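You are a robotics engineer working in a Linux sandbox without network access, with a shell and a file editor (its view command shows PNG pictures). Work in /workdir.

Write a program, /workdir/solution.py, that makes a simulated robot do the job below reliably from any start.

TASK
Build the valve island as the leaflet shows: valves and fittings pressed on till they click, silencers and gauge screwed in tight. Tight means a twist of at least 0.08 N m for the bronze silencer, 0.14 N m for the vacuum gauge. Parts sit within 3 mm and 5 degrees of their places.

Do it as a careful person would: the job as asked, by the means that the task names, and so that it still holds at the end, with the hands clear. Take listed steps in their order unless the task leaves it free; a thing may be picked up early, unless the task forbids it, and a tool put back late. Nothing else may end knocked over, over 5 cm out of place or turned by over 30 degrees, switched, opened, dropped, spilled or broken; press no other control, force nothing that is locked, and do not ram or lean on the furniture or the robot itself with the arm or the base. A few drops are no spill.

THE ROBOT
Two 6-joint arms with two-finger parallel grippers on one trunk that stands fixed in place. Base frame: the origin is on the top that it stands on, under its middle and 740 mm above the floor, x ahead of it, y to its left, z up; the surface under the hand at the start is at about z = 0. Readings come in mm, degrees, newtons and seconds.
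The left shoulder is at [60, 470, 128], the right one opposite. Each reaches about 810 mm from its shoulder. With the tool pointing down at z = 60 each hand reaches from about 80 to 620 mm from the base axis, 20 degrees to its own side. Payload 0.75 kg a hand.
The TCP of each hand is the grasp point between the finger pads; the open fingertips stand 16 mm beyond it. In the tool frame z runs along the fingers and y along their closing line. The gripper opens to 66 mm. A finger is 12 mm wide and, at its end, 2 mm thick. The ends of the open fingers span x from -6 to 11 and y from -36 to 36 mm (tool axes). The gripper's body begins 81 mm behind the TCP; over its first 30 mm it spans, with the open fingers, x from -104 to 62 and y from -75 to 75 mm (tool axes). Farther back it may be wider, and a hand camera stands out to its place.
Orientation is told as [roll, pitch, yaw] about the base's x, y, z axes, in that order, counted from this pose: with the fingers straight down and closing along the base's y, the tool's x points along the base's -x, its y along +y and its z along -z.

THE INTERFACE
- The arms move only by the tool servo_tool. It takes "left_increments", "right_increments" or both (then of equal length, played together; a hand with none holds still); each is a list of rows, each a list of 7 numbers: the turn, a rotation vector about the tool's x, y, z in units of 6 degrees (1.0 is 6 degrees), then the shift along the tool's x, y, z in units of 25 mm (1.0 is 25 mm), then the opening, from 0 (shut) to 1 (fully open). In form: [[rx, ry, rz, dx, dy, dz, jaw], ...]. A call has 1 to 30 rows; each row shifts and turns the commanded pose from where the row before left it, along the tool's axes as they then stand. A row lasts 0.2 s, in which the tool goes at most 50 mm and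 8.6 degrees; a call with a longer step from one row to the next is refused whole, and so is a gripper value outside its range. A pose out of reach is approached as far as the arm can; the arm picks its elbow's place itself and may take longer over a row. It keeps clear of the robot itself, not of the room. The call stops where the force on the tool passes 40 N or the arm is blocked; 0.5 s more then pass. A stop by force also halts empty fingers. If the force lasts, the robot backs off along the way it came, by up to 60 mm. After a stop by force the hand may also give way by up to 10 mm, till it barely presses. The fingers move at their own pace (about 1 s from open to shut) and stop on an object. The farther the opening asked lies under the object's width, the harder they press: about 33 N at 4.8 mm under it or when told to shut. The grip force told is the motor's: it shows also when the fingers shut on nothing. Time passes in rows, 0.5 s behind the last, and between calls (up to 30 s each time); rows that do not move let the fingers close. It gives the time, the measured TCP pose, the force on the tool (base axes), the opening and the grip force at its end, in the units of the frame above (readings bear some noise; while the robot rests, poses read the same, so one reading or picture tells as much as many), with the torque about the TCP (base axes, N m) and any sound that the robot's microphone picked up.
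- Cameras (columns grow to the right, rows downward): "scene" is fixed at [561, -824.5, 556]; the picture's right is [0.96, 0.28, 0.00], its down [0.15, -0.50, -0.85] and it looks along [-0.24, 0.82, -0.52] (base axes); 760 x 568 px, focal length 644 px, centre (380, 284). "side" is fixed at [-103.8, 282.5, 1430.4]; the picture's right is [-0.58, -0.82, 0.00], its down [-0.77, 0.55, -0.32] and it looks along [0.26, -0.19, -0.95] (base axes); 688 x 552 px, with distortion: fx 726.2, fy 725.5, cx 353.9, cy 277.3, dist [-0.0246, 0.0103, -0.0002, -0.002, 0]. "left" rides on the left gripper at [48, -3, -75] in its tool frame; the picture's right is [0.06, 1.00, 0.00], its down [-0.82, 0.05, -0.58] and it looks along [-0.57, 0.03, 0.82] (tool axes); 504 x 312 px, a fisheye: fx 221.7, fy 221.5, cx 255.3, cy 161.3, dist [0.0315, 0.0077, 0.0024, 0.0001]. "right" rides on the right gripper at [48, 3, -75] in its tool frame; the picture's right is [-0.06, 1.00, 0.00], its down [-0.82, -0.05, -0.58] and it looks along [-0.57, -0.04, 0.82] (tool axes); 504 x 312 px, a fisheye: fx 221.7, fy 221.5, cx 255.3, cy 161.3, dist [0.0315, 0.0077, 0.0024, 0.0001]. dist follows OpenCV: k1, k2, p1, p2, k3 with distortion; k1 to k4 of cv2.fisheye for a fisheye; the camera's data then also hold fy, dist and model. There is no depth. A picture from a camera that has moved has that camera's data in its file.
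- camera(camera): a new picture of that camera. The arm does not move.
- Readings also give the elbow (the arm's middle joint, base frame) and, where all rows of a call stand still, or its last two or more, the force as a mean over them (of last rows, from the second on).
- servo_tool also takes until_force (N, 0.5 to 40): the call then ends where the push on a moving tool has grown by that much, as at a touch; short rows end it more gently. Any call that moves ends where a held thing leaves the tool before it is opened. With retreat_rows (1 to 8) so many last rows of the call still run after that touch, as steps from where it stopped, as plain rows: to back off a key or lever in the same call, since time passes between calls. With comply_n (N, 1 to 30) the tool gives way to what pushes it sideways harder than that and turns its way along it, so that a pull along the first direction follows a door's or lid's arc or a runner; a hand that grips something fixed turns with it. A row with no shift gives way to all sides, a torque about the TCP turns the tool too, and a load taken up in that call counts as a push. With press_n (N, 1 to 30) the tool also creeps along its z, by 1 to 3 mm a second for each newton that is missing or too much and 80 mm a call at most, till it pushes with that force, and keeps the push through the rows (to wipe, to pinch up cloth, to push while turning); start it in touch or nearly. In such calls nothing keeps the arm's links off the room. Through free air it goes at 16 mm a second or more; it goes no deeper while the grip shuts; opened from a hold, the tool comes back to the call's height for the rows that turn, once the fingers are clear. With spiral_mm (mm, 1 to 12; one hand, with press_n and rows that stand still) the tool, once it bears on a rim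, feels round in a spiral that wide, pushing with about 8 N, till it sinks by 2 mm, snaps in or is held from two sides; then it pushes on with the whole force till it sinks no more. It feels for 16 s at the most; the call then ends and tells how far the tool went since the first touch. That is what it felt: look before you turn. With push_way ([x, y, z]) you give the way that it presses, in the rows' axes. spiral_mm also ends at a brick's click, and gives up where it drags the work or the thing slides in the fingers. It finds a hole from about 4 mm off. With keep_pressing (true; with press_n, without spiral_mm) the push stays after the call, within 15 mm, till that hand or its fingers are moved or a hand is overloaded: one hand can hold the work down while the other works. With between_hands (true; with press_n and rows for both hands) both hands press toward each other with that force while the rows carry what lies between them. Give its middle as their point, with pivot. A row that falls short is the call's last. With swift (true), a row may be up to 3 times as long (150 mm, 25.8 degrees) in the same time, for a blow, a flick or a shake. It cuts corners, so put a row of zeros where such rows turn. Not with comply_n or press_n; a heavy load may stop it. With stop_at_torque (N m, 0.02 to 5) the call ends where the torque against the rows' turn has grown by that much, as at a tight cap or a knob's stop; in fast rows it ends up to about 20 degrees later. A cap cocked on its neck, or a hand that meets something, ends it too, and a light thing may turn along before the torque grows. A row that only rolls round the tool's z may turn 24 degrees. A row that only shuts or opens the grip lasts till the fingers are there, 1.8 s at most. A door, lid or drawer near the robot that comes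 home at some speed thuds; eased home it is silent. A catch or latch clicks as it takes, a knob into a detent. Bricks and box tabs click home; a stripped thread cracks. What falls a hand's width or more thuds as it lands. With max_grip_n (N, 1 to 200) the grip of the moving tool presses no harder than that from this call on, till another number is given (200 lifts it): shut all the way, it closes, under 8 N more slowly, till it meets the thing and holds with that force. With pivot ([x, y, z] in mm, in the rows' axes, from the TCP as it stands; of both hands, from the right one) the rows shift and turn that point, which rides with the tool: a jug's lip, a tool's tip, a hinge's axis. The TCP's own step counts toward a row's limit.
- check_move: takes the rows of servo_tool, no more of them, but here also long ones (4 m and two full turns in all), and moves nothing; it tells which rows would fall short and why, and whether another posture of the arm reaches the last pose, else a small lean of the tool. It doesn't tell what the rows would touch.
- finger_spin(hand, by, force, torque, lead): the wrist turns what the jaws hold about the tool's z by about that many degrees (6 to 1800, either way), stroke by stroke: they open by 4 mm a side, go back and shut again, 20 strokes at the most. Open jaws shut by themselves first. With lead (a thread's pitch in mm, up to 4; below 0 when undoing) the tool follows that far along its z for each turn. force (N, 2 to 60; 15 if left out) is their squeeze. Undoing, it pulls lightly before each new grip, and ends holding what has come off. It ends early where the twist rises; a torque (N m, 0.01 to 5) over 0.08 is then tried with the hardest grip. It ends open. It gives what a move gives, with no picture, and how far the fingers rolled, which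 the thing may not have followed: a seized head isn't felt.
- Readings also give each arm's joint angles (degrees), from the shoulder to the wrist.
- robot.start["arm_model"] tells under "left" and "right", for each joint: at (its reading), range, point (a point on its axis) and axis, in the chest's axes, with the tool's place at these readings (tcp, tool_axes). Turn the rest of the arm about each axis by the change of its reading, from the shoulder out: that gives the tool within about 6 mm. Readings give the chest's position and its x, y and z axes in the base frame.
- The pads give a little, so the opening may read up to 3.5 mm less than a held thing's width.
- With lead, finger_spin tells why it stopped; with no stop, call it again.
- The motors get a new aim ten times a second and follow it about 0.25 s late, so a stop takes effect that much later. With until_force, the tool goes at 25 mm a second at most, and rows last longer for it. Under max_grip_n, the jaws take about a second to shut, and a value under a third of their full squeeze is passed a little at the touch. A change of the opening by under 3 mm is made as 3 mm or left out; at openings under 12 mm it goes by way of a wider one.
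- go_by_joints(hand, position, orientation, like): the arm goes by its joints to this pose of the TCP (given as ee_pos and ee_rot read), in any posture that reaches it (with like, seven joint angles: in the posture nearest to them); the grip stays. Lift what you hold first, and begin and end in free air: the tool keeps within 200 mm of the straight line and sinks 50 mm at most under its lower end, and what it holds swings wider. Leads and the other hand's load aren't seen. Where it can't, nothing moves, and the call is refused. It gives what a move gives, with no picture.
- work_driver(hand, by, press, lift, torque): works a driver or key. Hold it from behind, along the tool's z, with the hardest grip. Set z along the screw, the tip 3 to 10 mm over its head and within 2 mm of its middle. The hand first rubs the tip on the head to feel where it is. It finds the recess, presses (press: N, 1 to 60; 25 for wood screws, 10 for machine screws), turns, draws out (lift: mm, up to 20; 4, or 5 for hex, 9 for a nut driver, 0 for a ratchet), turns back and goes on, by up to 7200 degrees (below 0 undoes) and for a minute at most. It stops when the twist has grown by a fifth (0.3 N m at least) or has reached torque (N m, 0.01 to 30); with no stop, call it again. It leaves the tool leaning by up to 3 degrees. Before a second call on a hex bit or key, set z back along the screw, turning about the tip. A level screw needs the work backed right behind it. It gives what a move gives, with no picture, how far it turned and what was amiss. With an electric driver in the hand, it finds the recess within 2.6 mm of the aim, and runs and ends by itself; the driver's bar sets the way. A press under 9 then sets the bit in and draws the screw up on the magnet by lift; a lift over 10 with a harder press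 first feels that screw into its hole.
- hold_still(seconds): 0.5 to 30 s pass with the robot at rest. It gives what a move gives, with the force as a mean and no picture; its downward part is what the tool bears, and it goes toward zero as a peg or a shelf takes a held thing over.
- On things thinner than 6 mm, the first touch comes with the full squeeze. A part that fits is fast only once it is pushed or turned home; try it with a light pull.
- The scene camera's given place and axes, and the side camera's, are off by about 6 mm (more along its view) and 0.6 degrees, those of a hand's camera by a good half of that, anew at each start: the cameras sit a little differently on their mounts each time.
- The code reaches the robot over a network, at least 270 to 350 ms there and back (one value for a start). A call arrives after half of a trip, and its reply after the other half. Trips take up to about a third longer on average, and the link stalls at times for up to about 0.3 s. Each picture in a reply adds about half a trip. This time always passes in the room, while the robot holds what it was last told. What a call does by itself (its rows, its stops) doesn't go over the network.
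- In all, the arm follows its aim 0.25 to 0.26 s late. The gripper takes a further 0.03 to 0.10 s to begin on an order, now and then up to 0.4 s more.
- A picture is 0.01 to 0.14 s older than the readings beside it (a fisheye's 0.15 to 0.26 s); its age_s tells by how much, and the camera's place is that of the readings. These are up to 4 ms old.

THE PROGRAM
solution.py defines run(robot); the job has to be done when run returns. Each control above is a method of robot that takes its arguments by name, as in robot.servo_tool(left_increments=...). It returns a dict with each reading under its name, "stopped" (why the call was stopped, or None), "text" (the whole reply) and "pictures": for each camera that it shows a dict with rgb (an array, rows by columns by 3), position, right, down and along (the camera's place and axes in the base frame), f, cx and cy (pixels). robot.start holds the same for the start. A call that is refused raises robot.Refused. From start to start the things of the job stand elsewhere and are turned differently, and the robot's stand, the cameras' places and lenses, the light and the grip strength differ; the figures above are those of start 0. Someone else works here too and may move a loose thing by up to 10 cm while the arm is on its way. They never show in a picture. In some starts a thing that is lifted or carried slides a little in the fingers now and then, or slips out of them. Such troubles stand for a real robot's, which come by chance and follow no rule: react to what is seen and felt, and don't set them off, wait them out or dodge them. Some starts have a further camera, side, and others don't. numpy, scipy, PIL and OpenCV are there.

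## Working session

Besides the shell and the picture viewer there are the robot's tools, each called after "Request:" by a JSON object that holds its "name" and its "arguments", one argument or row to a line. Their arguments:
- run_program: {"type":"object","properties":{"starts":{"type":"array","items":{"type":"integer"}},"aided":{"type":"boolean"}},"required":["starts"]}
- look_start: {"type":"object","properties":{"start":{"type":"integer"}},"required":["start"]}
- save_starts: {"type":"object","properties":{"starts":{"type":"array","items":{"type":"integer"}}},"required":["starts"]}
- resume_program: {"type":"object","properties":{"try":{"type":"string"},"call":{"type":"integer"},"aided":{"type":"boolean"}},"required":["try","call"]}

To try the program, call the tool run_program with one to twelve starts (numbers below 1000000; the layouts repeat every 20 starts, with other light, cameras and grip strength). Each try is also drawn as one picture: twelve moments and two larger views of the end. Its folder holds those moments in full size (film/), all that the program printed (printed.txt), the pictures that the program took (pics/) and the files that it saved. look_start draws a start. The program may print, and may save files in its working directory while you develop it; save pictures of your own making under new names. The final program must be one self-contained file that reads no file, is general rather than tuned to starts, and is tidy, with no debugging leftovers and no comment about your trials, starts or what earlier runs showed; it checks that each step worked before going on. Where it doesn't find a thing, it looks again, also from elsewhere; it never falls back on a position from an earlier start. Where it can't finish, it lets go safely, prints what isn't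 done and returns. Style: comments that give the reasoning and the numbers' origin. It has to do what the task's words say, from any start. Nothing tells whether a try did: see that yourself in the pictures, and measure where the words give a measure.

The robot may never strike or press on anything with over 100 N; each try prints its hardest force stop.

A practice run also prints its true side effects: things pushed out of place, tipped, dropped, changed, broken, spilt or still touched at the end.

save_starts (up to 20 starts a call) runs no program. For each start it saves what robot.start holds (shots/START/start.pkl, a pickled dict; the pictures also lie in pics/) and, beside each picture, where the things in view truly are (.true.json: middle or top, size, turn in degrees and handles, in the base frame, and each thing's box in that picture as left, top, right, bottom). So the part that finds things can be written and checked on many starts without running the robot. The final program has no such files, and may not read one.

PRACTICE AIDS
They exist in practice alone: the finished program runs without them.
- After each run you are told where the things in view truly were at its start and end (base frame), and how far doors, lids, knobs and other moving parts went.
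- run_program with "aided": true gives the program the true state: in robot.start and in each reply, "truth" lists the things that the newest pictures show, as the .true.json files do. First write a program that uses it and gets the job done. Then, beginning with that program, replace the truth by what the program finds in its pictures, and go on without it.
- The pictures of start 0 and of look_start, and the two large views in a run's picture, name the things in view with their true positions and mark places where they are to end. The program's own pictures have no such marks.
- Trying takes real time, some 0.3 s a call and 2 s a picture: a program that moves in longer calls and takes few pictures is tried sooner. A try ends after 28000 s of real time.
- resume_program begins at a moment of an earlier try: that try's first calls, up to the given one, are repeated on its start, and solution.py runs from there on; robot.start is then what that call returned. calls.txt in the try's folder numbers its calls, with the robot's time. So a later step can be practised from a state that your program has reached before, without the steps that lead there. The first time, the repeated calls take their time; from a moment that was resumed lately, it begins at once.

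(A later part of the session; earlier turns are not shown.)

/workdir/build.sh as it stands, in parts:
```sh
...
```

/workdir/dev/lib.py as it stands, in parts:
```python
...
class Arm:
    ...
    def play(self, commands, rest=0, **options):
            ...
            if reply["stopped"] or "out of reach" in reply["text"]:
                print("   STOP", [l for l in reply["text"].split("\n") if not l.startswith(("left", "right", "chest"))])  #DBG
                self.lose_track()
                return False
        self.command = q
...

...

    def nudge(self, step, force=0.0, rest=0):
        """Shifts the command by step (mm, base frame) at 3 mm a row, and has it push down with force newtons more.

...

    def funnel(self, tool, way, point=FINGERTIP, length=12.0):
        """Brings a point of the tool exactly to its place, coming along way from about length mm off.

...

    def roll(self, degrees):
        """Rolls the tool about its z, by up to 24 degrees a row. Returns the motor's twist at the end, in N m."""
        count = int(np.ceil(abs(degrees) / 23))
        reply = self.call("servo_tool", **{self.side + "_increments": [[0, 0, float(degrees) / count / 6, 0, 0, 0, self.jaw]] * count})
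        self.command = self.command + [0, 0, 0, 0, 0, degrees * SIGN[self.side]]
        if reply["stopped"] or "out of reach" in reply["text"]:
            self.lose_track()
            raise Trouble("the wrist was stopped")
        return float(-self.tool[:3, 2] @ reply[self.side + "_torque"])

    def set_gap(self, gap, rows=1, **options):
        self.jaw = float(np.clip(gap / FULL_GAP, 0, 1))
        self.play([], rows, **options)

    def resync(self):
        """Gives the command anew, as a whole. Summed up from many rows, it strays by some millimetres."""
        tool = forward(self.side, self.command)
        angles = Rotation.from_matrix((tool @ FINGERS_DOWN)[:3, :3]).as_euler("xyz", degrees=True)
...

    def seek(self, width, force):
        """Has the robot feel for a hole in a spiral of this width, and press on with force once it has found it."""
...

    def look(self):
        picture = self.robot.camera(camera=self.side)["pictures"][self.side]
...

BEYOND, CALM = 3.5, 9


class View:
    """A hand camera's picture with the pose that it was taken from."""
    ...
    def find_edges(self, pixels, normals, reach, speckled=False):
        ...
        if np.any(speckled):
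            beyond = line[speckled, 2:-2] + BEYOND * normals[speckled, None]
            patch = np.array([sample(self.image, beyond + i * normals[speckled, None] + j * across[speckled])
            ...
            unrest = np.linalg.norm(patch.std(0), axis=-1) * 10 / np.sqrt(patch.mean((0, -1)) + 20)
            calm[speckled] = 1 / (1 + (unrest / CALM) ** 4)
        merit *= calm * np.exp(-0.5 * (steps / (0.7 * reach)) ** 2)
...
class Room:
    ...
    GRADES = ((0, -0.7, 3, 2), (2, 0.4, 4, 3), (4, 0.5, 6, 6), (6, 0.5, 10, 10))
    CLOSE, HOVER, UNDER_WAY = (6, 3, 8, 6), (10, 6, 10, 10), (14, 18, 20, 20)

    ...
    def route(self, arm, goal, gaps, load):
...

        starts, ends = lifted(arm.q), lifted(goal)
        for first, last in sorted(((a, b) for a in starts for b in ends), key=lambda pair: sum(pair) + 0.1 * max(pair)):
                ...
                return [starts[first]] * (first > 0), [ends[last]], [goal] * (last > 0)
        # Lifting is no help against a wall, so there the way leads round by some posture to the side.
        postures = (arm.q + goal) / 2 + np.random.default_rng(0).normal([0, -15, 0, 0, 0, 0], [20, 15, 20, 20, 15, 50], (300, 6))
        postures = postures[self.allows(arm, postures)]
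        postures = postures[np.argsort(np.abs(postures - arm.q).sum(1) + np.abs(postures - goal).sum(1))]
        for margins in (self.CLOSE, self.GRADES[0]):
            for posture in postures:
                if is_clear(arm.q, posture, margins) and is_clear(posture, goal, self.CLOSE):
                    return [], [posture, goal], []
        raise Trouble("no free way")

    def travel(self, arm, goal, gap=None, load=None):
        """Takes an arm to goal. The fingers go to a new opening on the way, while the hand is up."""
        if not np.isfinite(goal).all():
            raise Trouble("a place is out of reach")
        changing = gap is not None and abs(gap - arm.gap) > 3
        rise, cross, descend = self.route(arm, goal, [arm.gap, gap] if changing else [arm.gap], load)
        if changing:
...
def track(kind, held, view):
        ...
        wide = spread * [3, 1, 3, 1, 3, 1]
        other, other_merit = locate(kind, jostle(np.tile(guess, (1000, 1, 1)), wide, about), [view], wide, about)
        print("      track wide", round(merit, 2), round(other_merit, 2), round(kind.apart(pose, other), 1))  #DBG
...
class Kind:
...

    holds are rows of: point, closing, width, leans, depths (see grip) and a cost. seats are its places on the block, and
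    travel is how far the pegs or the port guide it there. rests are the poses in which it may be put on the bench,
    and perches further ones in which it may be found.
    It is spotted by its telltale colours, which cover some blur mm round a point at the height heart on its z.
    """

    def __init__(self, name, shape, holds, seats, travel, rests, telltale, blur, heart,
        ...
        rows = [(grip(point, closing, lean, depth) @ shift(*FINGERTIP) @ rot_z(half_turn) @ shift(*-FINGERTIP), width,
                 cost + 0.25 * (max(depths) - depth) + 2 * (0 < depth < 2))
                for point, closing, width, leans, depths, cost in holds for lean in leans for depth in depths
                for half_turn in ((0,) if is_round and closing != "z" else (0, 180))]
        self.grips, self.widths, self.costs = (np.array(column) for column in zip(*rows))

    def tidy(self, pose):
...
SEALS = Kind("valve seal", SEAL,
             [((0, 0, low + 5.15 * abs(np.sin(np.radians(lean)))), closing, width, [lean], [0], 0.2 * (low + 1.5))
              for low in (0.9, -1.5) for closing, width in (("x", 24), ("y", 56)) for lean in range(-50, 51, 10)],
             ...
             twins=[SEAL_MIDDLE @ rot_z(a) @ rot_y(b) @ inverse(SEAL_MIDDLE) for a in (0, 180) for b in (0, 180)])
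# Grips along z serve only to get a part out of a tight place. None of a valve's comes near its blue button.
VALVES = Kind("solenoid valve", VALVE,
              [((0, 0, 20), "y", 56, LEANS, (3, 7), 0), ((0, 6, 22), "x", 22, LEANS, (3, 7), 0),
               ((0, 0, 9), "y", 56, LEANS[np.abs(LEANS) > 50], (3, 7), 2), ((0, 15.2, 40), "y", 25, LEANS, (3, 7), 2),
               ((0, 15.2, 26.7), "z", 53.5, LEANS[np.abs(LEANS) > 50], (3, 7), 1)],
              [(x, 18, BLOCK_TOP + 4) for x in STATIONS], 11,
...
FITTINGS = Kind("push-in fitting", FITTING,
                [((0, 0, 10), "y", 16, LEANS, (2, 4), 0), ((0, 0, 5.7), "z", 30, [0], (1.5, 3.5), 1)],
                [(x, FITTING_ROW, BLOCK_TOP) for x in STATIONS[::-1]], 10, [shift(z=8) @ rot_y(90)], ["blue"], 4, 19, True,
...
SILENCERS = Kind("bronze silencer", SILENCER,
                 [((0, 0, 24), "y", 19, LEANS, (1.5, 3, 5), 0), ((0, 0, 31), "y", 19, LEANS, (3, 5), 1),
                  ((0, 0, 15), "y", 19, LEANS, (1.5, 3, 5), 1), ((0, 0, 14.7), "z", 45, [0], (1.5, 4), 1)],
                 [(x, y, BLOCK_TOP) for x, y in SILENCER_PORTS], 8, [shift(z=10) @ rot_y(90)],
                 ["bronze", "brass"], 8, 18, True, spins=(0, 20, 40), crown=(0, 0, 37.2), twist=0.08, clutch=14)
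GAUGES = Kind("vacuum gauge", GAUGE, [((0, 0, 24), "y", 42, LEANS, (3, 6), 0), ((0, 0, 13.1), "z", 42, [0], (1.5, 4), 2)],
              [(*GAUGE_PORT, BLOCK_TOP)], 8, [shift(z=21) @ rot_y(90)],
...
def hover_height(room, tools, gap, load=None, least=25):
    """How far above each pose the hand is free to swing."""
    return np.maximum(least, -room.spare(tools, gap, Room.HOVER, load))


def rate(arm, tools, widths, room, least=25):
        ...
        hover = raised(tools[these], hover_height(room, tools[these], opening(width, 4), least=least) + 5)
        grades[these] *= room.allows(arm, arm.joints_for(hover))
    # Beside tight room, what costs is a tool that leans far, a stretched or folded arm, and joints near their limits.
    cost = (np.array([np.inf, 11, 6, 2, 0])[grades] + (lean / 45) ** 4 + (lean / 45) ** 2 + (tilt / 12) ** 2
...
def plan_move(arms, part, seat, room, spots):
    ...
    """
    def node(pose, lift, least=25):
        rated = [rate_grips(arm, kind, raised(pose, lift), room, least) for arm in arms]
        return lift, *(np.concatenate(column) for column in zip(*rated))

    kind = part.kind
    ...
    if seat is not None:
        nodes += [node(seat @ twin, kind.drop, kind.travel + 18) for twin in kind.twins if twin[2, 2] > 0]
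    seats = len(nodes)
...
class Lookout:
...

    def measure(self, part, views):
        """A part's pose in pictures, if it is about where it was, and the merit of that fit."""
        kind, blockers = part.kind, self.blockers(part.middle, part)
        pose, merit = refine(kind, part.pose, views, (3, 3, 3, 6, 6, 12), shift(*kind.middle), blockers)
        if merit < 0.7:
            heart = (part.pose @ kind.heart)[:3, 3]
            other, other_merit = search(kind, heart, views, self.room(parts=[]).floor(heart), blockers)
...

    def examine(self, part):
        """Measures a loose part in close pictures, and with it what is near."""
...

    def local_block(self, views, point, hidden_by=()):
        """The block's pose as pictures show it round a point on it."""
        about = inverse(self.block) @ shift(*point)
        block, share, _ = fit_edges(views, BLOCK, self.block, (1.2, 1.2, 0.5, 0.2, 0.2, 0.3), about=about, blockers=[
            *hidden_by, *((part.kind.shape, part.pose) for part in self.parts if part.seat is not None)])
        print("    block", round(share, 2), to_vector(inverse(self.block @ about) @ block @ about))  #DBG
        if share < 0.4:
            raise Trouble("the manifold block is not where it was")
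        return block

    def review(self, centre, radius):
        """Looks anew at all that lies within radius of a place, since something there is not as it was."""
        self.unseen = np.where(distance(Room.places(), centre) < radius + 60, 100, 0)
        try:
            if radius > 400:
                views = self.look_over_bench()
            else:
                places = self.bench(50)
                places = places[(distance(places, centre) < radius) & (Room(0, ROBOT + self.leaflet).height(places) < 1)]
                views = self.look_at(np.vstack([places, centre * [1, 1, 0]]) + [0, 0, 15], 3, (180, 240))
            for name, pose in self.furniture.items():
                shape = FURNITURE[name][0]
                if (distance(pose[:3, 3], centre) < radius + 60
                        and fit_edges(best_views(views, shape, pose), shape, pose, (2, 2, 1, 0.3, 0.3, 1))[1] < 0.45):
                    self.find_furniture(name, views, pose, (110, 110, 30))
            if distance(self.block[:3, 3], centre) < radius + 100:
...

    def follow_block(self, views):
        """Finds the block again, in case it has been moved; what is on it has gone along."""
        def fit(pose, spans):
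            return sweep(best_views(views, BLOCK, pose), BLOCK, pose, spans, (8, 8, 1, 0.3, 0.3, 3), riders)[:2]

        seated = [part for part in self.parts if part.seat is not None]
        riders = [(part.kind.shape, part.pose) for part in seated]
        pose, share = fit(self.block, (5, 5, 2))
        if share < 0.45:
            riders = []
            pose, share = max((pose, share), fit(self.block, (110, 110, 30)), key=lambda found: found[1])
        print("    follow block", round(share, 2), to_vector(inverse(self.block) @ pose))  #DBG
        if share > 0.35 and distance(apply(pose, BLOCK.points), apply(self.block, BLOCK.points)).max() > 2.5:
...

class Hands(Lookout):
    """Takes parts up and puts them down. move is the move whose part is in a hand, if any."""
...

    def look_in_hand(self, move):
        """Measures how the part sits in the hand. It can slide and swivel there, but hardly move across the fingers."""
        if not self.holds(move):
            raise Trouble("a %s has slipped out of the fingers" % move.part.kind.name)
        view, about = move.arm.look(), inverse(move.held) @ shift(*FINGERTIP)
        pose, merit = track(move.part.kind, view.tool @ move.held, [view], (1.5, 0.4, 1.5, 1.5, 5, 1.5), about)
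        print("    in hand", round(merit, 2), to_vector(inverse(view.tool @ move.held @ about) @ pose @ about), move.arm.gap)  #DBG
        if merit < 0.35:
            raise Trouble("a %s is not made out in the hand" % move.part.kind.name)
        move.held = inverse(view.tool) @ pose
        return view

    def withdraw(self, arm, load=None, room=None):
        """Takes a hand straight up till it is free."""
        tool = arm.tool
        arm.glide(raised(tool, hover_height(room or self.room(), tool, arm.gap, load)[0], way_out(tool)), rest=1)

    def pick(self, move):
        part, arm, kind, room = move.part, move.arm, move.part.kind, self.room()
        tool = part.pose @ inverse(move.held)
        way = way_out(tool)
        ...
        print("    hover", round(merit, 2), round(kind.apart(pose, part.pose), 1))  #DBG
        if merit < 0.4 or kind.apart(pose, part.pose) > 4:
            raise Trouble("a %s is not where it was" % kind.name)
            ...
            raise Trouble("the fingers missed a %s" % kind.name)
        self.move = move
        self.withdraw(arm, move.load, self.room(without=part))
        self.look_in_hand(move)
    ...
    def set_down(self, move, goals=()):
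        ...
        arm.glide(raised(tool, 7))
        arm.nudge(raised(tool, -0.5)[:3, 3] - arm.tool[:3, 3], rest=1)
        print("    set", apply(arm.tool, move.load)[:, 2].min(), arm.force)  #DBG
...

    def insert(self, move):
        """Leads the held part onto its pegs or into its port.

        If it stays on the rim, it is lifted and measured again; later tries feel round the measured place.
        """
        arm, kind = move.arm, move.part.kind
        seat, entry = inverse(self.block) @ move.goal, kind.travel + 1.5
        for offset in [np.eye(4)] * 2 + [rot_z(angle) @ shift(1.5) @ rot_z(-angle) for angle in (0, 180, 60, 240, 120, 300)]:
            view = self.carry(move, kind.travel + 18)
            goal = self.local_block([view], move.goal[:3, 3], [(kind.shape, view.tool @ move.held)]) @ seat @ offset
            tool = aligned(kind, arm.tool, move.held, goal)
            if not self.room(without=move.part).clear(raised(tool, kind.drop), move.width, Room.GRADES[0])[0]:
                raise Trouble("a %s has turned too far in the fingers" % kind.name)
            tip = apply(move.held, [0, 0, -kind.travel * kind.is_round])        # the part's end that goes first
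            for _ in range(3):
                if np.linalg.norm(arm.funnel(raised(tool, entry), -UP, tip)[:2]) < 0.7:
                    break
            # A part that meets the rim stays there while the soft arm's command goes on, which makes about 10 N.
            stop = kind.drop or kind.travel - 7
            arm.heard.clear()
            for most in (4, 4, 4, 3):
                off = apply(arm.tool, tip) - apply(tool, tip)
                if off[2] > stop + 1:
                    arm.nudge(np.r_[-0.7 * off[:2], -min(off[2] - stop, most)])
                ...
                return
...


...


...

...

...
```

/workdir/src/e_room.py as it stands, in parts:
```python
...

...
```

```bash
cd /workdir && python3 - <<'E'
def sub(p, pairs):
    s=open(p).read()
    for a,b in pairs:
        assert s.count(a)==1, (p, a[:60], s.count(a))
        s=s.replace(a,b)
    open(p,'w').write(s)
def cut(p, start, end, new):
    s=open(p).read(); i=s.index(start); j=s.index(end,i) if end else len(s)
    open(p,'w').write(s[:i]+new+s[j:])

# ---- arm
cut('src/b_arm.py','    def nudge(self','    def funnel(','''    def nudge(self, step):
        """Shifts the tool by step (mm, base frame), at 3 mm a row."""
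        turn = np.linalg.solve(jacobian(self.side, self.q + self.offset), np.r_[step, 0, 0, 0])
        way = np.sign(turn) * (np.abs(turn) > 0.03)
        # A joint first has to cross what is left of its friction. That is known only to some tenths of a degree.
        turn += way * np.maximum(way * (self.q - self.command - self.trail(self.q, way)) - [0.12, 0.35, 0.35, 0.3, 0.3, 0.3], 0)
        self.way = np.where(way, way, self.way)
        rows = int(np.linalg.norm(step) / 3) + 1
        return self.play([self.command + turn * (i + 1) / rows for i in range(rows)])

    def bear(self, tool, force):
        """Has the tool push straight down with about force newtons, keeping to the vertical through a pose.

        The joints are springs. Just lowering the command would push sideways too, so each joint is wound up by the
        torque that the push needs of it. Their stiffness (N m a radian) was measured against the bench.
        """
        q = self.joints_for(raised(tool, self.tool[2, 3] - tool[2, 3]))
        torques = -force * np.degrees(jacobian(self.side, q + self.offset)[2]) / 1000
        command = q - self.trail(q, np.zeros(6)) + np.degrees(torques / [230, 230, 230, 120, 120, 120])
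        return self.play(np.linspace(self.command, command, 3)[1:], rest=1)

''')
cut('src/b_arm.py','    def roll(self','    def set_gap(','''    def roll(self, degrees):
        """Rolls the tool about its z, by up to 24 degrees a row. Returns the motor's twist at the end, in N m.

        The robot ends the roll if the fingers slip far on what they hold; the twist then counts as without bounds.
        """
        count = max(int(np.ceil(abs(degrees) / 23)), 1)
        reply = self.call("servo_tool", **{self.side + "_increments": [[0, 0, float(degrees) / count / 6, 0, 0, 0, self.jaw]] * count})
        self.command = self.command + [0, 0, 0, 0, 0, degrees * SIGN[self.side]]
        if reply["stopped"] or "out of reach" in reply["text"]:
            print("   STOP", reply["stopped"])  #DBG
            self.lose_track()
            if "left the tool" in reply["text"]:
                return np.inf
            raise Trouble("the wrist was stopped")
        return float(-self.tool[:3, 2] @ reply[self.side + "_torque"])

''')
cut('src/b_arm.py','    def seek(self','    def look(','''    def seek(self, width):
        """Has the robot feel for a hole in a spiral of this width. That moves the command, so it is given anew."""
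        down = (-forward(self.side, self.command)[2, :3]).tolist()
        self.play([], 2, press_n=8, spiral_mm=width, push_way=down)
        print("    seek", self.reply["clock"], [l[-22:] for l in self.reply["text"].split("\\n") if "first touch" in l], bool(self.reply["stopped"]))  #DBG
        self.command, self.way = self.q - self.trail(self.q, np.zeros(6)), np.zeros(6)
        self.resync()

''')
sub('src/b_arm.py',[('''                print("   STOP", [l for l in reply["text"].split("\\n") if not l.startswith(("left", "right", "chest"))])  #DBG
''','''                "spiral_mm" in options or print("   STOP", [l for l in reply["text"].split("\\n") if not l.startswith(("left", "right", "chest"))], self.force)  #DBG
''')])

# ---- views
sub('src/d_view.py',[('BEYOND, CALM = 3.5, 9\n\n\n',''),('BEYOND * normals','3.5 * normals'),('(unrest / CALM)','(unrest / 9)')])

# ---- room
cut('src/e_room.py','        starts, ends = lifted(arm.q)','    def travel(','''        # Lifting is no help against a wall, so there the way leads round by some posture to the side.
        detours = (arm.q + goal) / 2 + np.random.default_rng(0).normal([0, -15, 0, 0, 0, 0], [20, 15, 20, 20, 15, 50], (200, 6))
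        detours = detours[self.allows(arm, detours)]
        detours = detours[np.argsort(np.abs(detours - arm.q).sum(1) + np.abs(detours - goal).sum(1))]
        above = lifted(arm.q), lifted(goal)
        for margins in (self.UNDER_WAY, self.ALONGSIDE, self.GRADES[0]):
            starts, ends = ({lift: q for lift, q in each.items() if is_clear(q, q, margins)} for each in above)
            lifts = sorted(((a, b) for a in starts for b in ends), key=lambda pair: sum(pair) + 0.1 * max(pair))
            for (first, last), by in [(pair, []) for pair in lifts] + [(pair, [q]) for pair in lifts[:1] for q in detours]:
                way = [starts[first], *by, ends[last]]
                if all(is_clear(a, b, margins) for a, b in zip(way, way[1:])):
                    margins is self.UNDER_WAY and not by or print("      route", margins, first, last, len(by))  #DBG
                    return way[:first > 0], way[1:], [goal] * (last > 0)
        raise Trouble("no free way")

''')
sub('src/e_room.py',[("    CLOSE, HOVER, UNDER_WAY = (6, 3, 8, 6), (10, 6, 10, 10), (14, 18, 20, 20)","    HOVER, ALONGSIDE, UNDER_WAY = (10, 6, 10, 10), (14, 18, 4, 20), (14, 18, 20, 20)")])

# ---- kinds
sub('src/g_kind.py',[('''    holds are rows of: point, closing, width, leans, depths (see grip) and a cost. seats are its places on the block, and
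    travel is how far the pegs or the port guide it there. rests are the poses in which it may be put on the bench,
    and perches further ones in which it may be found.
    It is spotted by its telltale colours, which cover some blur mm round a point at the height heart on its z.
''','''    holds are rows of: point, closing, width, leans, depths (see grip), a cost, and a further cost for fitting it so.
    seats are its places on the block, and travel is how far the pegs or the port guide it there. rests are the poses
    in which it may be put on the bench, and perches further ones in which it may be found.
    It is spotted by its telltale colours, which cover some blur mm round a point at the height heart on its z.
    It is gripped with squeeze newtons, let go drop mm over its seat, and pressed from above at the point crown.
    One that is screwed in is tight at twist N m, and is run down with a grip of clutch newtons.
'''),
('''                 cost + 0.25 * (max(depths) - depth) + 2 * (0 < depth < 2))
                for point, closing, width, leans, depths, cost in holds for lean in leans for depth in depths
''','''                 cost + 0.25 * (max(depths) - depth) + 2 * (0 < depth < 2), further + 2 * (abs(lean) > 55))
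                for point, closing, width, leans, depths, cost, further in holds for lean in leans for depth in depths
'''),
('''        self.grips, self.widths, self.costs = (np.array(column) for column in zip(*rows))
''','''        self.grips, self.widths, self.costs, self.fitting_costs = (np.array(column) for column in zip(*rows))
        # The camera, at (48, 0, -75) in the tool's frame, can't tell a round part's tilt from within 15 degrees of its axis.
        self.fitting_costs = self.fitting_costs + 3 * is_round * (unit((self.grips @ [48, 0, -75, 1])[:, :3] - self.middle)[:, 2] > 0.966)
'''),
("[lean], [0], 0.2 * (low + 1.5))","[lean], [0], 0.2 * (low + 1.5), 0)"),
('''# Grips along z serve only to get a part out of a tight place. None of a valve's comes near its blue button.
''','''# Grips along z serve only to get a part out of a tight place. None of a valve's comes near its blue button.
# The higher up a part is gripped, the sooner it swivels in the fingers when it is pushed.
'''),
('''              [((0, 0, 20), "y", 56, LEANS, (3, 7), 0), ((0, 6, 22), "x", 22, LEANS, (3, 7), 0),
               ((0, 0, 9), "y", 56, LEANS[np.abs(LEANS) > 50], (3, 7), 2), ((0, 15.2, 40), "y", 25, LEANS, (3, 7), 2),
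               ((0, 15.2, 26.7), "z", 53.5, LEANS[np.abs(LEANS) > 50], (3, 7), 1)],''',
'''              [((0, 0, 20), "y", 56, LEANS, (3, 7), 0, 0), ((0, 6, 22), "x", 22, LEANS, (3, 7), 0, 0),
               ((0, 0, 9), "y", 56, LEANS[np.abs(LEANS) > 45], (3, 7), 1.5, 0), ((0, 15.2, 40), "y", 25, LEANS, (3, 7), 2, 20),
               ((0, 15.2, 26.7), "z", 53.5, LEANS[np.abs(LEANS) > 50], (3, 7), 1, 0)],'''),
('''[((0, 0, 10), "y", 16, LEANS, (2, 4), 0), ((0, 0, 5.7), "z", 30, [0], (1.5, 3.5), 1)],''','''[((0, 0, 10), "y", 16, LEANS, (2, 4), 0, 0), ((0, 0, 5.7), "z", 30, [0], (1.5, 3.5), 1, 0)],'''),
('''                 [((0, 0, 24), "y", 19, LEANS, (1.5, 3, 5), 0), ((0, 0, 31), "y", 19, LEANS, (3, 5), 1),
                  ((0, 0, 15), "y", 19, LEANS, (1.5, 3, 5), 1), ((0, 0, 14.7), "z", 45, [0], (1.5, 4), 1)],''',
'''                 [((0, 0, 18), "y", 19, LEANS, (1.5, 3, 5), 0, 0), ((0, 0, 25), "y", 19, LEANS, (1.5, 3, 5), 0.2, 0.5),
                  ((0, 0, 32), "y", 19, LEANS, (3, 5), 1, 2), ((0, 0, 15), "z", 46, [0], (1.5, 4), 1, 0)],'''),
("crown=(0, 0, 37.2)","crown=(0, 0, 37.8)"),
('''[((0, 0, 24), "y", 42, LEANS, (3, 6), 0), ((0, 0, 13.1), "z", 42, [0], (1.5, 4), 2)],''','''[((0, 0, 24), "y", 42, LEANS, (3, 6), 0, 0), ((0, 0, 13.1), "z", 42, [0], (1.5, 4), 2, 0)],'''),
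])

# ---- planning
sub('src/h_plan.py',[('''    """How far above each pose the hand is free to swing."""
    return np.maximum(least, -room.spare(tools, gap, Room.HOVER, load))
''','''    """How far above each pose the hand is free to swing. Beside a wall or the robot's post no height is enough."""
    heights = -room.spare(tools, gap, Room.HOVER, load)
    return np.maximum(least, np.where(heights < 200, heights, 70))
'''),
('''    def node(pose, lift, least=25):
        rated = [rate_grips(arm, kind, raised(pose, lift), room, least) for arm in arms]
        return lift, *(np.concatenate(column) for column in zip(*rated))
''','''    def node(pose, lift, least=25, further=0):
        costs, tools, grades = zip(*(rate_grips(arm, kind, raised(pose, lift), room, least) for arm in arms))
        return lift, np.ravel(np.add(costs, further)), np.concatenate(tools), np.concatenate(grades)
'''),
("node(seat @ twin, kind.drop, kind.travel + 18) for","node(seat @ twin, kind.drop, kind.travel + 18, kind.fitting_costs) for"),
('''        grades[these] *= room.allows(arm, arm.joints_for(hover))
''','''        grades[these] *= room.allows(arm, arm.joints_for(hover)) & room.clear(hover, opening(width, 4), Room.HOVER)
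''')])

# ---- looking
cut('src/i_look.py','        pose, merit = refine(kind, part.pose, views, (3, 3, 3, 6, 6, 12)','    def examine(','''        about, spread = shift(*kind.middle), np.array([4, 4, 4, 10, 10, 10.0])
        fits = [refine(kind, part.pose, views, (3, 3, 3, 6, 6, 12), about, blockers)]
        if fits[0][1] < 0.7:
            fits.append(locate(kind, jostle(np.tile(part.pose, (1000, 1, 1)), spread, about), views, spread, about, blockers))
        if fits[-1][1] < 0.7:
            heart = (part.pose @ kind.heart)[:3, 3]
            fits.append(search(kind, heart, views, self.room(parts=[]).floor(heart), blockers))
        pose, merit = fits[0]
        for other, other_merit in fits[1:]:
            if other_merit > merit + 0.05 and not any(each.overlaps(kind, other) for each in self.parts if each is not part):
                pose, merit = other, other_merit
        return pose, merit

''')
cut('src/i_look.py','    def local_block(','    def review(','''    def local_block(self, views, point, hidden_by=()):
        """The block's pose as pictures show it round a point on it. A push may have slid it by some millimetres."""
        about = inverse(self.block) @ shift(*point)
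        blockers = [*hidden_by, *((part.kind.shape, part.pose) for part in self.parts if part.seat is not None)]
        block, share, _ = fit_edges(views, BLOCK, self.block, (1.2, 1.2, 0.5, 0.2, 0.2, 0.3), about=about, blockers=blockers)
        if share < 0.6:
            other, other_share, _ = sweep(views, BLOCK, self.block, (10, 10, 2), (4, 4, 0.5, 0.2, 0.2, 2), blockers)
            print("      block wide", round(share, 2), round(other_share, 2), to_vector(inverse(self.block @ about) @ other @ about))  #DBG
            if other_share > max(share + 0.12, 0.5):
                block, share = other, other_share
                self.move_block(block)
        print("    block", round(share, 2), to_vector(inverse(self.block @ about) @ block @ about))  #DBG
        if share < 0.4:
            raise Trouble("the manifold block is not where it was")
        return block

    def move_block(self, pose):
        """Notes a new place of the block; what is on it has gone along."""
        if distance(apply(pose, BLOCK.points), apply(self.block, BLOCK.points)).max() > 2.5:
            for part in self.parts:
                if part.seat is not None:
                    part.pose = level(pose) @ inverse(self.block) @ part.pose
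            self.block = level(pose)

''')
cut('src/i_look.py','    def follow_block(',None,'''    def follow_block(self, views):
        """Finds the block again, in case it has been moved."""
        def fit(spans, riders=()):
            return sweep(best_views(views, BLOCK, self.block), BLOCK, self.block, spans, (8, 8, 1, 0.3, 0.3, 3), riders)[:2]

        pose, share = fit((5, 5, 2), [(part.kind.shape, part.pose) for part in self.parts if part.seat is not None])
        if share < 0.45:
            pose, share = max((pose, share), fit((110, 110, 30)), key=lambda found: found[1])
        print("    follow block", round(share, 2), to_vector(inverse(self.block) @ pose))  #DBG
        if share > 0.35:
            self.move_block(pose)
''')

# ---- hands
cut('src/j_job.py','    def look_in_hand(','    def pick(','''    def look_in_hand(self, move):
        """Measures how the part sits in the hand."""
        if not self.holds(move):
            raise Trouble("a %s has slipped out of the fingers" % move.part.kind.name)
        view = move.arm.look()
        held, merit = track(move.part.kind, move.held, view)
        print("    in hand", round(merit, 2), apply(held, move.part.kind.middle) - apply(move.held, move.part.kind.middle), "tilt %.1f" % np.degrees(np.arccos(min(1, held[:3, 2] @ move.held[:3, 2]))), move.arm.gap)  #DBG
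        if merit < 0.35:
            raise Trouble("a %s is not made out in the hand" % move.part.kind.name)
        move.held = held
        return view

    def withdraw(self, arm, load=None, room=None):
        """Takes a hand straight up till it is free, or as far as the arm can."""
        tool = arm.tool
        way = raised(np.tile(tool, (4, 1, 1)), hover_height(room or self.room(), tool, arm.gap, load) * [0.3, 0.5, 0.75, 1], way_out(tool))
        for goal in way[np.isfinite(arm.joints_for(way)).all(1)][-1:]:
            arm.glide(goal, rest=1)

''')
sub('src/j_job.py',[("if merit < 0.4 or kind.apart(pose, part.pose) > 4:","if merit < 0.3 or kind.apart(pose, part.pose) > 4:"),
('''        self.move = move
        self.withdraw(arm, move.load''','''        # The fingers centre the part between them; any other miss of the hand stays.
        self.move, move.held = move, shift(*(inverse(arm.tool) @ tool)[:3, 3] * [1, 0, 1]) @ move.held
        self.withdraw(arm, move.load'''),
("        arm.nudge(raised(tool, -0.5)[:3, 3] - arm.tool[:3, 3], rest=1)","        arm.nudge(raised(tool, -0.5)[:3, 3] - arm.tool[:3, 3])")])
cut('src/j_job.py','    def insert(self','def aligned(','''    def insert(self, move):
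        """Leads the held part onto its pegs or into its port, and pushes a push fit home. Tells whether it clicked.

        Pictures place it to about a millimetre, which is more than its play. So if it stays on the rim, the robot
        feels for the hole; if that fails too, the part is lifted and measured again.
        """
        arm, kind = move.arm, move.part.kind
        seat, inside = inverse(self.block) @ move.goal, kind.travel - 2.7

        def seen_goal(view):
            return self.local_block([view], move.goal[:3, 3], [(kind.shape, view.tool @ move.held)]) @ seat

        def miss():
            return apply(arm.tool, tip) - apply(tool, tip)

        for attempt in range(4):
            move.goal = self.block @ seat
            goal = seen_goal(self.carry(move, kind.travel + 18))
            tool = aligned(kind, arm.tool, move.held, goal)
            if not self.room(without=move.part).clear(raised(tool, kind.drop), move.width, Room.GRADES[0])[0]:
                raise Trouble("a %s has turned too far in the fingers" % kind.name)
            tip = apply(move.held, [0, 0, -kind.travel * kind.is_round])        # the part's end that goes first
            for _ in range(2):
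                if np.linalg.norm(arm.funnel(raised(tool, kind.travel + 2), -UP, tip)[:2]) < 1:
                    break
            # Where the part bears on something, the soft arm's command goes on; 5 mm of that make some 8 N.
            arm.heard.clear()
            lag = 0
            while lag < 5 and miss()[2] > kind.drop + 1:
                height, step = miss()[2], min(miss()[2] - kind.drop, 4)
                arm.nudge(np.r_[-0.7 * miss()[:2], -step])
                lag += max(step - (height - miss()[2]), 0.3)
                print("    lower", miss(), arm.force, arm.heard)  #DBG
            # A valve's pegs resist from their very tips, so only a push tells whether they have found their holes.
            if kind is VALVES:
                self.push(arm, tool, GRIP_HOLDS, inside)
            if miss()[2] > inside and kind is not SEALS:
                arm.relax()
                arm.seek(3 + attempt % 2)
                print("    after seek", miss(), arm.force)  #DBG
                tool = shift(*miss()[:2]) @ tool
                if kind is VALVES:
                    self.push(arm, tool, GRIP_HOLDS, inside)
            if kind is FITTINGS and miss()[2] < inside:
                self.push(arm, shift(*miss()[:2]) @ tool, GRIP_HOLDS)
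            entered = miss()[2] < inside
            arm.relax()
            if "snap" in arm.heard or entered and kind not in (VALVES, FITTINGS):
                return "snap" in arm.heard
            if entered:
                # The hand may have sunk only because the part gave way in the fingers.
                view = self.look_in_hand(move)
                off = inverse(seen_goal(view)) @ view.tool @ move.held
                print("    no click", to_vector(off))  #DBG
                if off[2, 3] < inside and off[2, 2] > np.cos(np.radians(5)):
                    return False
            arm.glide(raised(arm.tool, 18 + max(kind.travel - miss()[2], 0)))
        raise Trouble("a %s does not go in" % kind.name)

    def push(self, arm, tool, most, rim=np.inf):
        """Pushes down toward a tool pose, harder and harder, till there is a click or the push reads most newtons.

        If a good push leaves the tool more than rim mm high, the part is taken to stand on something.
        """
        for force in (10, 15, *range(19, most + 10, 3)):
            if "snap" in arm.heard or not arm.bear(tool, force):
                break
            print("    push", force, (arm.tool - tool)[:3, 3], arm.force, arm.heard)  #DBG
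            if arm.force[2] > most or force > 24 and arm.tool[2, 3] - tool[2, 3] > rim:
                break


''')
sub('src/j_job.py',[('''class Hands(Lookout):''','''GRIP_HOLDS = 27     # N. A part slides in the fingers under a harder push; push fits click at about 20.


class Hands(Lookout):''')])

# ---- job
sub('src/k_main.py',[('''                        elif not part.fast:
                            self.screw(part) if kind.twist else self.press_from_above(part)
                        else:
                            self.check(part)
''','''                        elif not part.checked:
                            self.inspect(part)
                        elif kind.twist:
                            self.screw(part)
                        else:
                            self.press_from_above(part)
''')])
cut('src/k_main.py','        self.insert(move)\n','    def recover(','''        clicked = self.insert(move)
        self.let_go(move)
        part.seat, part.fast = number, clicked or kind is SEALS
        part.pose = self.block @ kind.seats[number] @ shift(z=0 if part.fast else 3)
        self.glance(part, arm)

    def measure_on_seat(self, part, views, measure):
        """A part's pose in the frame of its seat, as the same pictures show both, and the merit of that fit."""
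        kind = part.kind
        seat = self.local_block(views, part.middle) @ kind.seats[part.seat]
        guess = seat @ inverse(self.block @ kind.seats[part.seat]) @ part.pose
        pose, merit = measure(guess)
        off = min((inverse(seat) @ pose @ twin for twin in kind.twins), key=lambda off: np.linalg.norm(to_vector(off)[3:]))
        print("    on seat", kind.name, len(views), round(merit, 2), to_vector(off))  #DBG
        return off, merit

    def glance(self, part, arm):
        """Checks a part on its seat in one picture from where the hand is. Any doubt is left to inspect()."""
        kind, views, part.checked = part.kind, [arm.look()], False
        off, merit = self.measure_on_seat(part, views, lambda guess: refine(
            kind, guess, views, (1, 1, 3, 3, 3, 12), shift(*kind.middle), self.blockers(part.middle, part)))
        if merit > 0.7 and kind.apart(off, shift(z=off[2, 3])) < 3 and off[2, 3] < (2 if part.fast else kind.travel - 2.7):
            part.pose, part.checked = self.block @ kind.seats[part.seat] @ off, True

    def inspect(self, part):
        """Checks a part on its seat in pictures from two sides.

        It has to sit within 3 mm and 5 degrees. Its pegs or its port see to that once it is right down.
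        """
        kind, self.focus = part.kind, part.middle
        views = self.look_at(part.middle, 2)
        off, merit = self.measure_on_seat(part, views, lambda guess: self.measure(part, views, guess))
        if merit > 0.45:
            part.pose = self.block @ kind.seats[part.seat] @ off
        if merit < 0.45 or off[2, 3] > kind.travel - 1 or kind.apart(off, shift(z=off[2, 3])) > 7:
            part.seat, part.fast = None, False
            raise Trouble("a %s is not on its seat" % kind.name)
        part.checked = True
        if part.fast and off[2, 3] > 2.5:
            part.fast = False
            raise Trouble("a %s is not right down" % kind.name)

    def press_from_above(self, part):
        """Presses a part home with the shut fingertips."""
        kind, room = part.kind, self.room(without=part)
        height = part.pose[2, 3] - kind.seats[part.seat][2, 3]
        tools = shift(*apply(part.pose, kind.crown)) @ AZIMUTHS @ FINGERS_DOWN @ shift(*-FINGERTIP)
        costs = np.array([rate(arm, tools, 0, room)[0] for arm in self.arms])
        if not np.isfinite(costs.min()):
            raise Trouble("a %s can't be reached from above" % kind.name)
        arm, tool = self.arms[costs.min(1).argmin()], tools[costs.min(0).argmin()]
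        room = self.room()
        self.take_turn(arm, room)
        arm.set_gap(arm.gap, max_grip_n=200)
        room.travel(arm, arm.joints_for(raised(tool, hover_height(room, tool, 0)[0])), 0)
        arm.funnel(raised(tool, 3), -UP)
        arm.heard.clear()
        part.checked = False
        arm.nudge(-UP * (5 + height * (kind is SEALS)))
        if kind is not SEALS:
            self.push(arm, tool, 34)
        arm.relax()
        self.withdraw(arm)
        # Push fits go home under 30 N at the most. So one that has not clicked now is fast if it is right down.
        part.fast, part.pose = True, self.block @ kind.seats[part.seat]

    def screw(self, part):
        """Screws a part in, stroke by stroke, with the tool straight down on its axis."""
        kind, room = part.kind, self.room(without=part)
        width, rolls = kind.widths[0], np.arange(-160, 161, 10)
        # The fingertips reach 12 mm below the part's top.
        place = shift(*(self.block @ kind.seats[part.seat])[:2, 3], apply(part.pose, kind.crown)[2] - 12)
        options = []
        for arm in self.arms:
            tool = place @ rot_z(heading(place[:3, 3] - shoulder_of(arm.side))) @ FINGERS_DOWN @ shift(z=-FINGERTIP[2])
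            tools = np.array([tool @ rot_z(roll) for roll in rolls])
            free = room.allows(arm, arm.joints_for(tools)) & room.clear(tools, width + 8, Room.GRADES[2])
            options += [(rolls[last] - rolls[first], -distance(place[:3, 3], shoulder_of(arm.side)), arm, tools[first])
                        for first in range(len(rolls)) for last in range(first, len(rolls)) if free[first:last + 1].all()]
        span, _, arm, tool = max(options, key=lambda option: option[:2], default=[0] * 4)
        if span < 60:
            raise Trouble("there is no room to turn a %s" % kind.name)
        room, self.focus, part.checked = self.room(), part.middle, False
        self.take_turn(arm, room)
        room.travel(arm, arm.joints_for(raised(tool, hover_height(room, tool, width + 8)[0] + 10)), width + 10)
        tool[:2, 3] = (self.local_block([arm.look()], place[:3, 3]) @ kind.seats[part.seat])[:2, 3]
        arm.funnel(raised(tool, 15), -UP, np.zeros(3))
        arm.nudge(tool[:3, 3] - arm.tool[:3, 3])
        print("SCREW", kind.name, arm.side, span, arm.tool[:3, 3] - tool[:3, 3], "t", arm.reply["clock"])  #DBG
        try:
            part.fast = self.run_down(arm, kind, tool, span)
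        finally:
            arm.relax()
            arm.set_gap(width + 10)
            self.withdraw(arm)
        if not part.fast:
            raise Trouble("a %s does not get tight" % kind.name)
        part.pose = self.block @ kind.seats[part.seat]
        self.glance(part, arm)

    def run_down(self, arm, kind, tool, span):
        """Turns a part by strokes of span degrees from a tool pose. Tells whether it has got tight.

        The threads have three turns of 1 mm. They run at 0.03 N m, and a twist reads true to 0.02.
        """
        width, wrist, idle = kind.widths[0], arm.command[5], []
        for stroke in range(1, int(1080 / span) + 4):
            # A light grip is a clutch: it slips before the thread can come to harm.
            arm.set_gap(0, rows=3, max_grip_n=kind.clutch)
            if abs(arm.gap - width + 1) > 3.5:
                break
            twist = arm.roll(span)
            print("    stroke", arm.gap, round(twist, 2), arm.tool[:3, 3] - tool[:3, 3], arm.force, arm.heard, end="")  #DBG
            arm.relax()
            arm.set_gap(width + 10)
            idle.append(-arm.roll((wrist - arm.command[5]) * SIGN[arm.side]))       # the wrist's own friction
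            print(" back %.2f" % idle[-1], arm.tool[:3, 3] - tool[:3, 3])  #DBG
            miss = raised(tool, -min(stroke * span, 1080) / 360)[:3, 3] - arm.tool[:3, 3]
            if np.linalg.norm(miss * [1, 1, 0.5]) > 1.5:
                arm.nudge(0.8 * miss)
                arm.relax()
            if twist - np.mean(idle) > 0.08 or stroke * span > 1080:
                if self.tighten(arm, kind, np.mean(idle)):
                    return True
                arm.set_gap(width + 10)
                arm.roll((wrist - arm.command[5]) * SIGN[arm.side])
        return False

    def tighten(self, arm, kind, idle):
        """Turns on by small steps with the hardest grip, till the twist is safely over what counts as tight."""
        arm.set_gap(0, rows=3, max_grip_n=200)
        twists = []
        while len(twists) < 3 or len(twists) < 12 and np.mean(twists[-2:]) > 0.07:
            twists.append(arm.roll(3) - idle)
            print("      tighten %.2f" % twists[-1], arm.heard)  #DBG
            if twists[-1] > 2.2 * kind.twist:
                return True
        # A weak grip slips before that; the mean of many readings then needs less of a margin.
        return len(twists) == 12 and np.mean(twists[-6:]) > 1.4 * kind.twist

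''')
cut('src/k_main.py','    def recover(','def run(','''    def empty_hands(self):
        """Ends any push, and lays down a part that is still held."""
        move = self.move
        for arm in self.arms:
            arm.relax()
        if move and not self.holds(move):
            self.move, self.focus = None, apply(move.arm.tool, FINGERTIP)
            self.parts.remove(move.part)
        elif move:
            self.withdraw(move.arm, move.load, self.room(without=move.part))
            self.set_down(move)

    def recover(self):
        """Gets the hands free and empty, and looks at the place where the trouble was."""
        try:
            self.empty_hands()
            self.review(self.focus, 150)
        except Trouble as trouble:
            print("Trouble: %s." % trouble)

    def finish(self):
        """Takes both hands clear, and prints what is not done."""
        for step in (self.empty_hands, *(lambda arm=arm: self.park(arm, self.room()) for arm in self.arms)):
            try:
                step()
            except Trouble as trouble:
                print("Trouble: %s." % trouble)
        undone = ["%s %d" % (kind.name, number + 1) for kind in KINDS for number in range(len(kind.seats))
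                  if not self.is_done(kind, number)]
        print("Not done: %s." % ", ".join(undone) if undone else "The valve island is built.")


''')
sub('src/i_look.py',[('''    def measure(self, part, views):
        """A part's pose in pictures, if it is about where it was, and the merit of that fit."""
        kind, blockers = part.kind, self.blockers(part.middle, part)
''','''    def measure(self, part, views, guess=None):
        """A part's pose in pictures, if it is about where it was or where it is guessed, and the merit of that fit."""
        kind, blockers, guess = part.kind, self.blockers(part.middle, part), part.pose if guess is None else guess
'''),
("fits = [refine(kind, part.pose, views,","fits = [refine(kind, guess, views,"),
("jostle(np.tile(part.pose, (1000, 1, 1))","jostle(np.tile(guess, (1000, 1, 1))"),
("heart = (part.pose @ kind.heart)[:3, 3]","heart = (guess @ kind.heart)[:3, 3]")])
E
./build.sh dev/dbg.py && python3 -m pyflakes dev/lib.py 2>/dev/null | head; python3 -c "
import sys; sys.path.insert(0,'dev')
from lib import *
for k in KINDS: print(k.name, len(k.grips), np.unique(k.fitting_costs, return_counts=True))"; cat dev/mkstates2.py; ls tmp/*.pkl
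```

```text
valve seal 88 (array([0]), array([88]))
solenoid valve 500 (array([ 0,  2, 20, 22]), array([ 96, 288,  44,  72]))
push-in fitting 62 (array([0, 2, 3]), array([20, 36,  6]))
bronze silencer 236 (array([0. , 0.5, 2. , 2.5, 3. , 3.5, 4. , 5. ]), array([28, 24, 68, 54,  9,  9, 36,  8]))
vacuum gauge 62 (array([0, 2, 3]), array([20, 36,  6]))
import sys; sys.path.insert(0,'/workdir/dev')
from off import *
import base64, zlib
S = {n: s for f in glob.glob('/workdir/tmp/states_*.pkl') for n, s in pickle.load(open(f, 'rb')).items()}
def key(L): s=[e for e in L if e['kind']=='start'][0]['start']; return np.r_[s['left_ee_pos'], s['right_ee_pos']]
for n in S: S[n]['key'] = key(load(sorted(glob.glob('/workdir/runs/01[45]_start%d' % n))[-1].split('/')[-1]))
for n in (0, 4, 9):
    L = load('017_start%d' % n); s = [e for e in L if e['kind']=='state'][0]['state']
    s['arms'] = [{k: a[k] for k in ('offset','mount','grey')} for a in s['arms']]; s['key'] = key(L); S[n] = s
open('/workdir/dev/states.py','w').write('STATES = %r\n' % base64.b64encode(zlib.compress(pickle.dumps(S))).decode())
print(sorted(S))
tmp/004_start0.pkl
tmp/004_start4.pkl
tmp/calib.pkl
tmp/col0.pkl
tmp/col12.pkl
tmp/col4.pkl
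tmp/col9.pkl
tmp/furn.pkl
tmp/manviews.pkl
tmp/parts0.pkl
tmp/parts1.pkl
tmp/poses.pkl
tmp/poses2.pkl
tmp/sight_004_start0.pkl
tmp/sight_004_start4.pkl
tmp/state_013_start0.pkl
tmp/state_013_start15.pkl
tmp/state_014_start21.pkl
tmp/state_014_start22.pkl
tmp/state_014_start23.pkl
tmp/state_014_start24.pkl
tmp/state_014_start25.pkl
tmp/state_014_start26.pkl
tmp/state_014_start28.pkl
tmp/state_014_start29.pkl
tmp/state_014_start30.pkl
tmp/state_015_start27.pkl
tmp/state_015_start31.pkl
tmp/state_015_start32.pkl
tmp/state_015_start33.pkl
tmp/state_015_start34.pkl
tmp/state_015_start36.pkl
tmp/state_015_start37.pkl
tmp/state_015_start38.pkl
tmp/state_015_start39.pkl
tmp/states_0.pkl
tmp/states_1.pkl
tmp/states_2.pkl
```

```bash
cd /workdir && cat > tmp/ed.py <<'E'
def sub(p, pairs):
    s=open(p).read()
    for a,b in pairs:
        assert s.count(a)==1, (p, a[:60], s.count(a))
        s=s.replace(a,b)
    open(p,'w').write(s)
def cut(p, start, end, new):
    s=open(p).read(); i=s.index(start); j=s.index(end,i) if end else len(s)
    open(p,'w').write(s[:i]+new+s[j:])
E
python3 - <<'E'
import sys; sys.path.insert(0,'tmp')
from ed import *
cut('src/e_room.py','        def is_clear(start','        def lifted(','''        def is_clear(start, end, margins, skip=0):
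            count = int(np.abs((end - start) * [1, 1, 1, 0.5, 0.5, 0.3]).max() / 1.5) + 2 + skip
            path = np.linspace(start, end, count)[skip:]
            tools = np.array([forward(arm.side, q + arm.offset) for q in path])
            return self.knee_is_free(arm, path[2:-2]).all() and all(self.clear(tools, gap, margins, load).all() for gap in gaps)

''')
cut('src/e_room.py','        for margins in (self.UNDER_WAY, self.ALONGSIDE, self.GRADES[0]):','    def travel(','''        for margins in (self.UNDER_WAY, self.ALONGSIDE):
            starts, ends = ({lift: q for lift, q in each.items() if is_clear(q, q, margins)} for each in above)
            lifts = sorted(((a, b) for a in starts for b in ends), key=lambda pair: sum(pair) + 0.1 * max(pair))
            for (first, last), by in [(pair, []) for pair in lifts] + [(pair, [q]) for pair in lifts[:1] for q in detours]:
                way = [starts[first], *by, ends[last]]
                if all(is_clear(a, b, margins) for a, b in zip(way, way[1:])):
                    margins is self.UNDER_WAY and not by or print("      route", margins, first, last, len(by))  #DBG
                    return way[:first > 0], way[1:], [goal] * (last > 0)
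        # A hand that is right next to a wall can only be led away from it.
        start, end = (each[max(lift for lift in each if lift <= 110)] for each in above)
        for by in detours:
            if is_clear(start, by, self.ALONGSIDE, 3) and is_clear(end, by, self.ALONGSIDE, 3):
                print("      route escape")  #DBG
                return [start], [by, end], [goal]
        raise Trouble("no free way")

''')
cut('src/j_job.py','            lag = 0\n',"            # A valve's pegs",'''            lag = 0
            for _ in range(7):
                height, step = miss()[2], min(miss()[2] - kind.drop, 4)
                if lag > 5 or step < 1:
                    break
                arm.nudge(np.r_[-0.7 * miss()[:2], -step])
                lag = max(lag + step - (height - miss()[2]), 0)
                print("    lower", miss(), arm.force, arm.heard)  #DBG
''')
E
cat > tmp/plan.py <<'E'
import sys; sys.path.insert(0,'dev')
from off import *
import base64, zlib, lib
exec(open('dev/states.py').read()); S=pickle.loads(zlib.decompress(base64.b64decode(STATES)))
K={k.name:k for k in KINDS}
class A(FakeArm):
    joints_for=Arm.joints_for
def job_of(n):
    st=S[n]; j=Job.__new__(Job); j.__dict__.update(st['job']); j.move=None
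    j.arms=[]
    for side,s in zip(('left','right'),st['arms']):
        a=A(side,s['mount'],s['offset'],s['mount']); a.failures=[]; a.q=a.joints_for(shift(280,-SIGN[side]*440,230)@FINGERS_DOWN); a.gap=66; j.arms.append(a)
    j.parts=[Part(K[n],p) for n,p,*_ in st['parts']]
    return j
def sim(n):
    j=job_of(n); out=[]; t=time.time()
    for kind in KINDS:
        for number in range(len(kind.seats)):
            for hop in range(4):
                loose=[p for p in j.parts if p.kind is kind and p.seat is None]
                moves=[m for m in (plan_move(j.arms,p,j.block@kind.seats[number],j.room(without=p),j.spots(p)) for p in loose) if m]
                if not moves: out.append('\n   NONE %s %s\n'%(kind.name,[p.middle for p in loose])); loose and j.parts.remove(loose[0]); break
                m=min(moves,key=lambda m:m.cost); a,b=m.part.pose@inverse(m.held),m.goal@inverse(m.held)
                room=j.room(); arm=m.arm
                try:
                    q=arm.joints_for(raised(a,hover_height(room,a,m.gap)[0]+5,way_out(a))); room.route(arm,q,[66,m.gap],None); arm.q=q
                    room=j.room(without=m.part); q=arm.joints_for(raised(b,hover_height(room,b,m.width,m.load,kind.travel+18 if m.to_seat else 20)[0])); room.route(arm,q,[m.width],m.load); arm.q=q
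                except Trouble as e: out.append('<%s>'%e)
                if kind is not SEALS or not m.to_seat or m.cost>12: out.append('%s%d%s%s %.0f(%d/%d)'%(kind.name.split()[-1][0],number,arm.side[0].upper(),'' if m.to_seat else '*',m.cost,*np.degrees(np.arccos(np.clip([-a[2,2],-b[2,2]],-1,1))).round()))
                m.part.pose=m.goal
                if m.to_seat: m.part.seat=number; break
    print(n,'%.0fs'%(time.time()-t),' '.join(out),flush=True)
if __name__=='__main__':
    for n in map(int,sys.argv[1:]): sim(n)
E
./build.sh dev/dbg.py; (python3 tmp/plan.py 0 4 9 21 22 23 25 26 27 28 > tmp/p0.txt 2>&1 &  python3 tmp/plan.py 30 31 32 33 34 36 37 38 39 > tmp/p1.txt 2>&1; wait); cat tmp/p0.txt tmp/p1.txt | grep -v route | cut -c1-420; cat tmp/p0.txt tmp/p1.txt | grep route | sort | uniq -c | sort -rn | head -8
```

```text
Still running in the background as job /tmp/bash_jobs.1000/fa3434b25552 (pid 6696).
```

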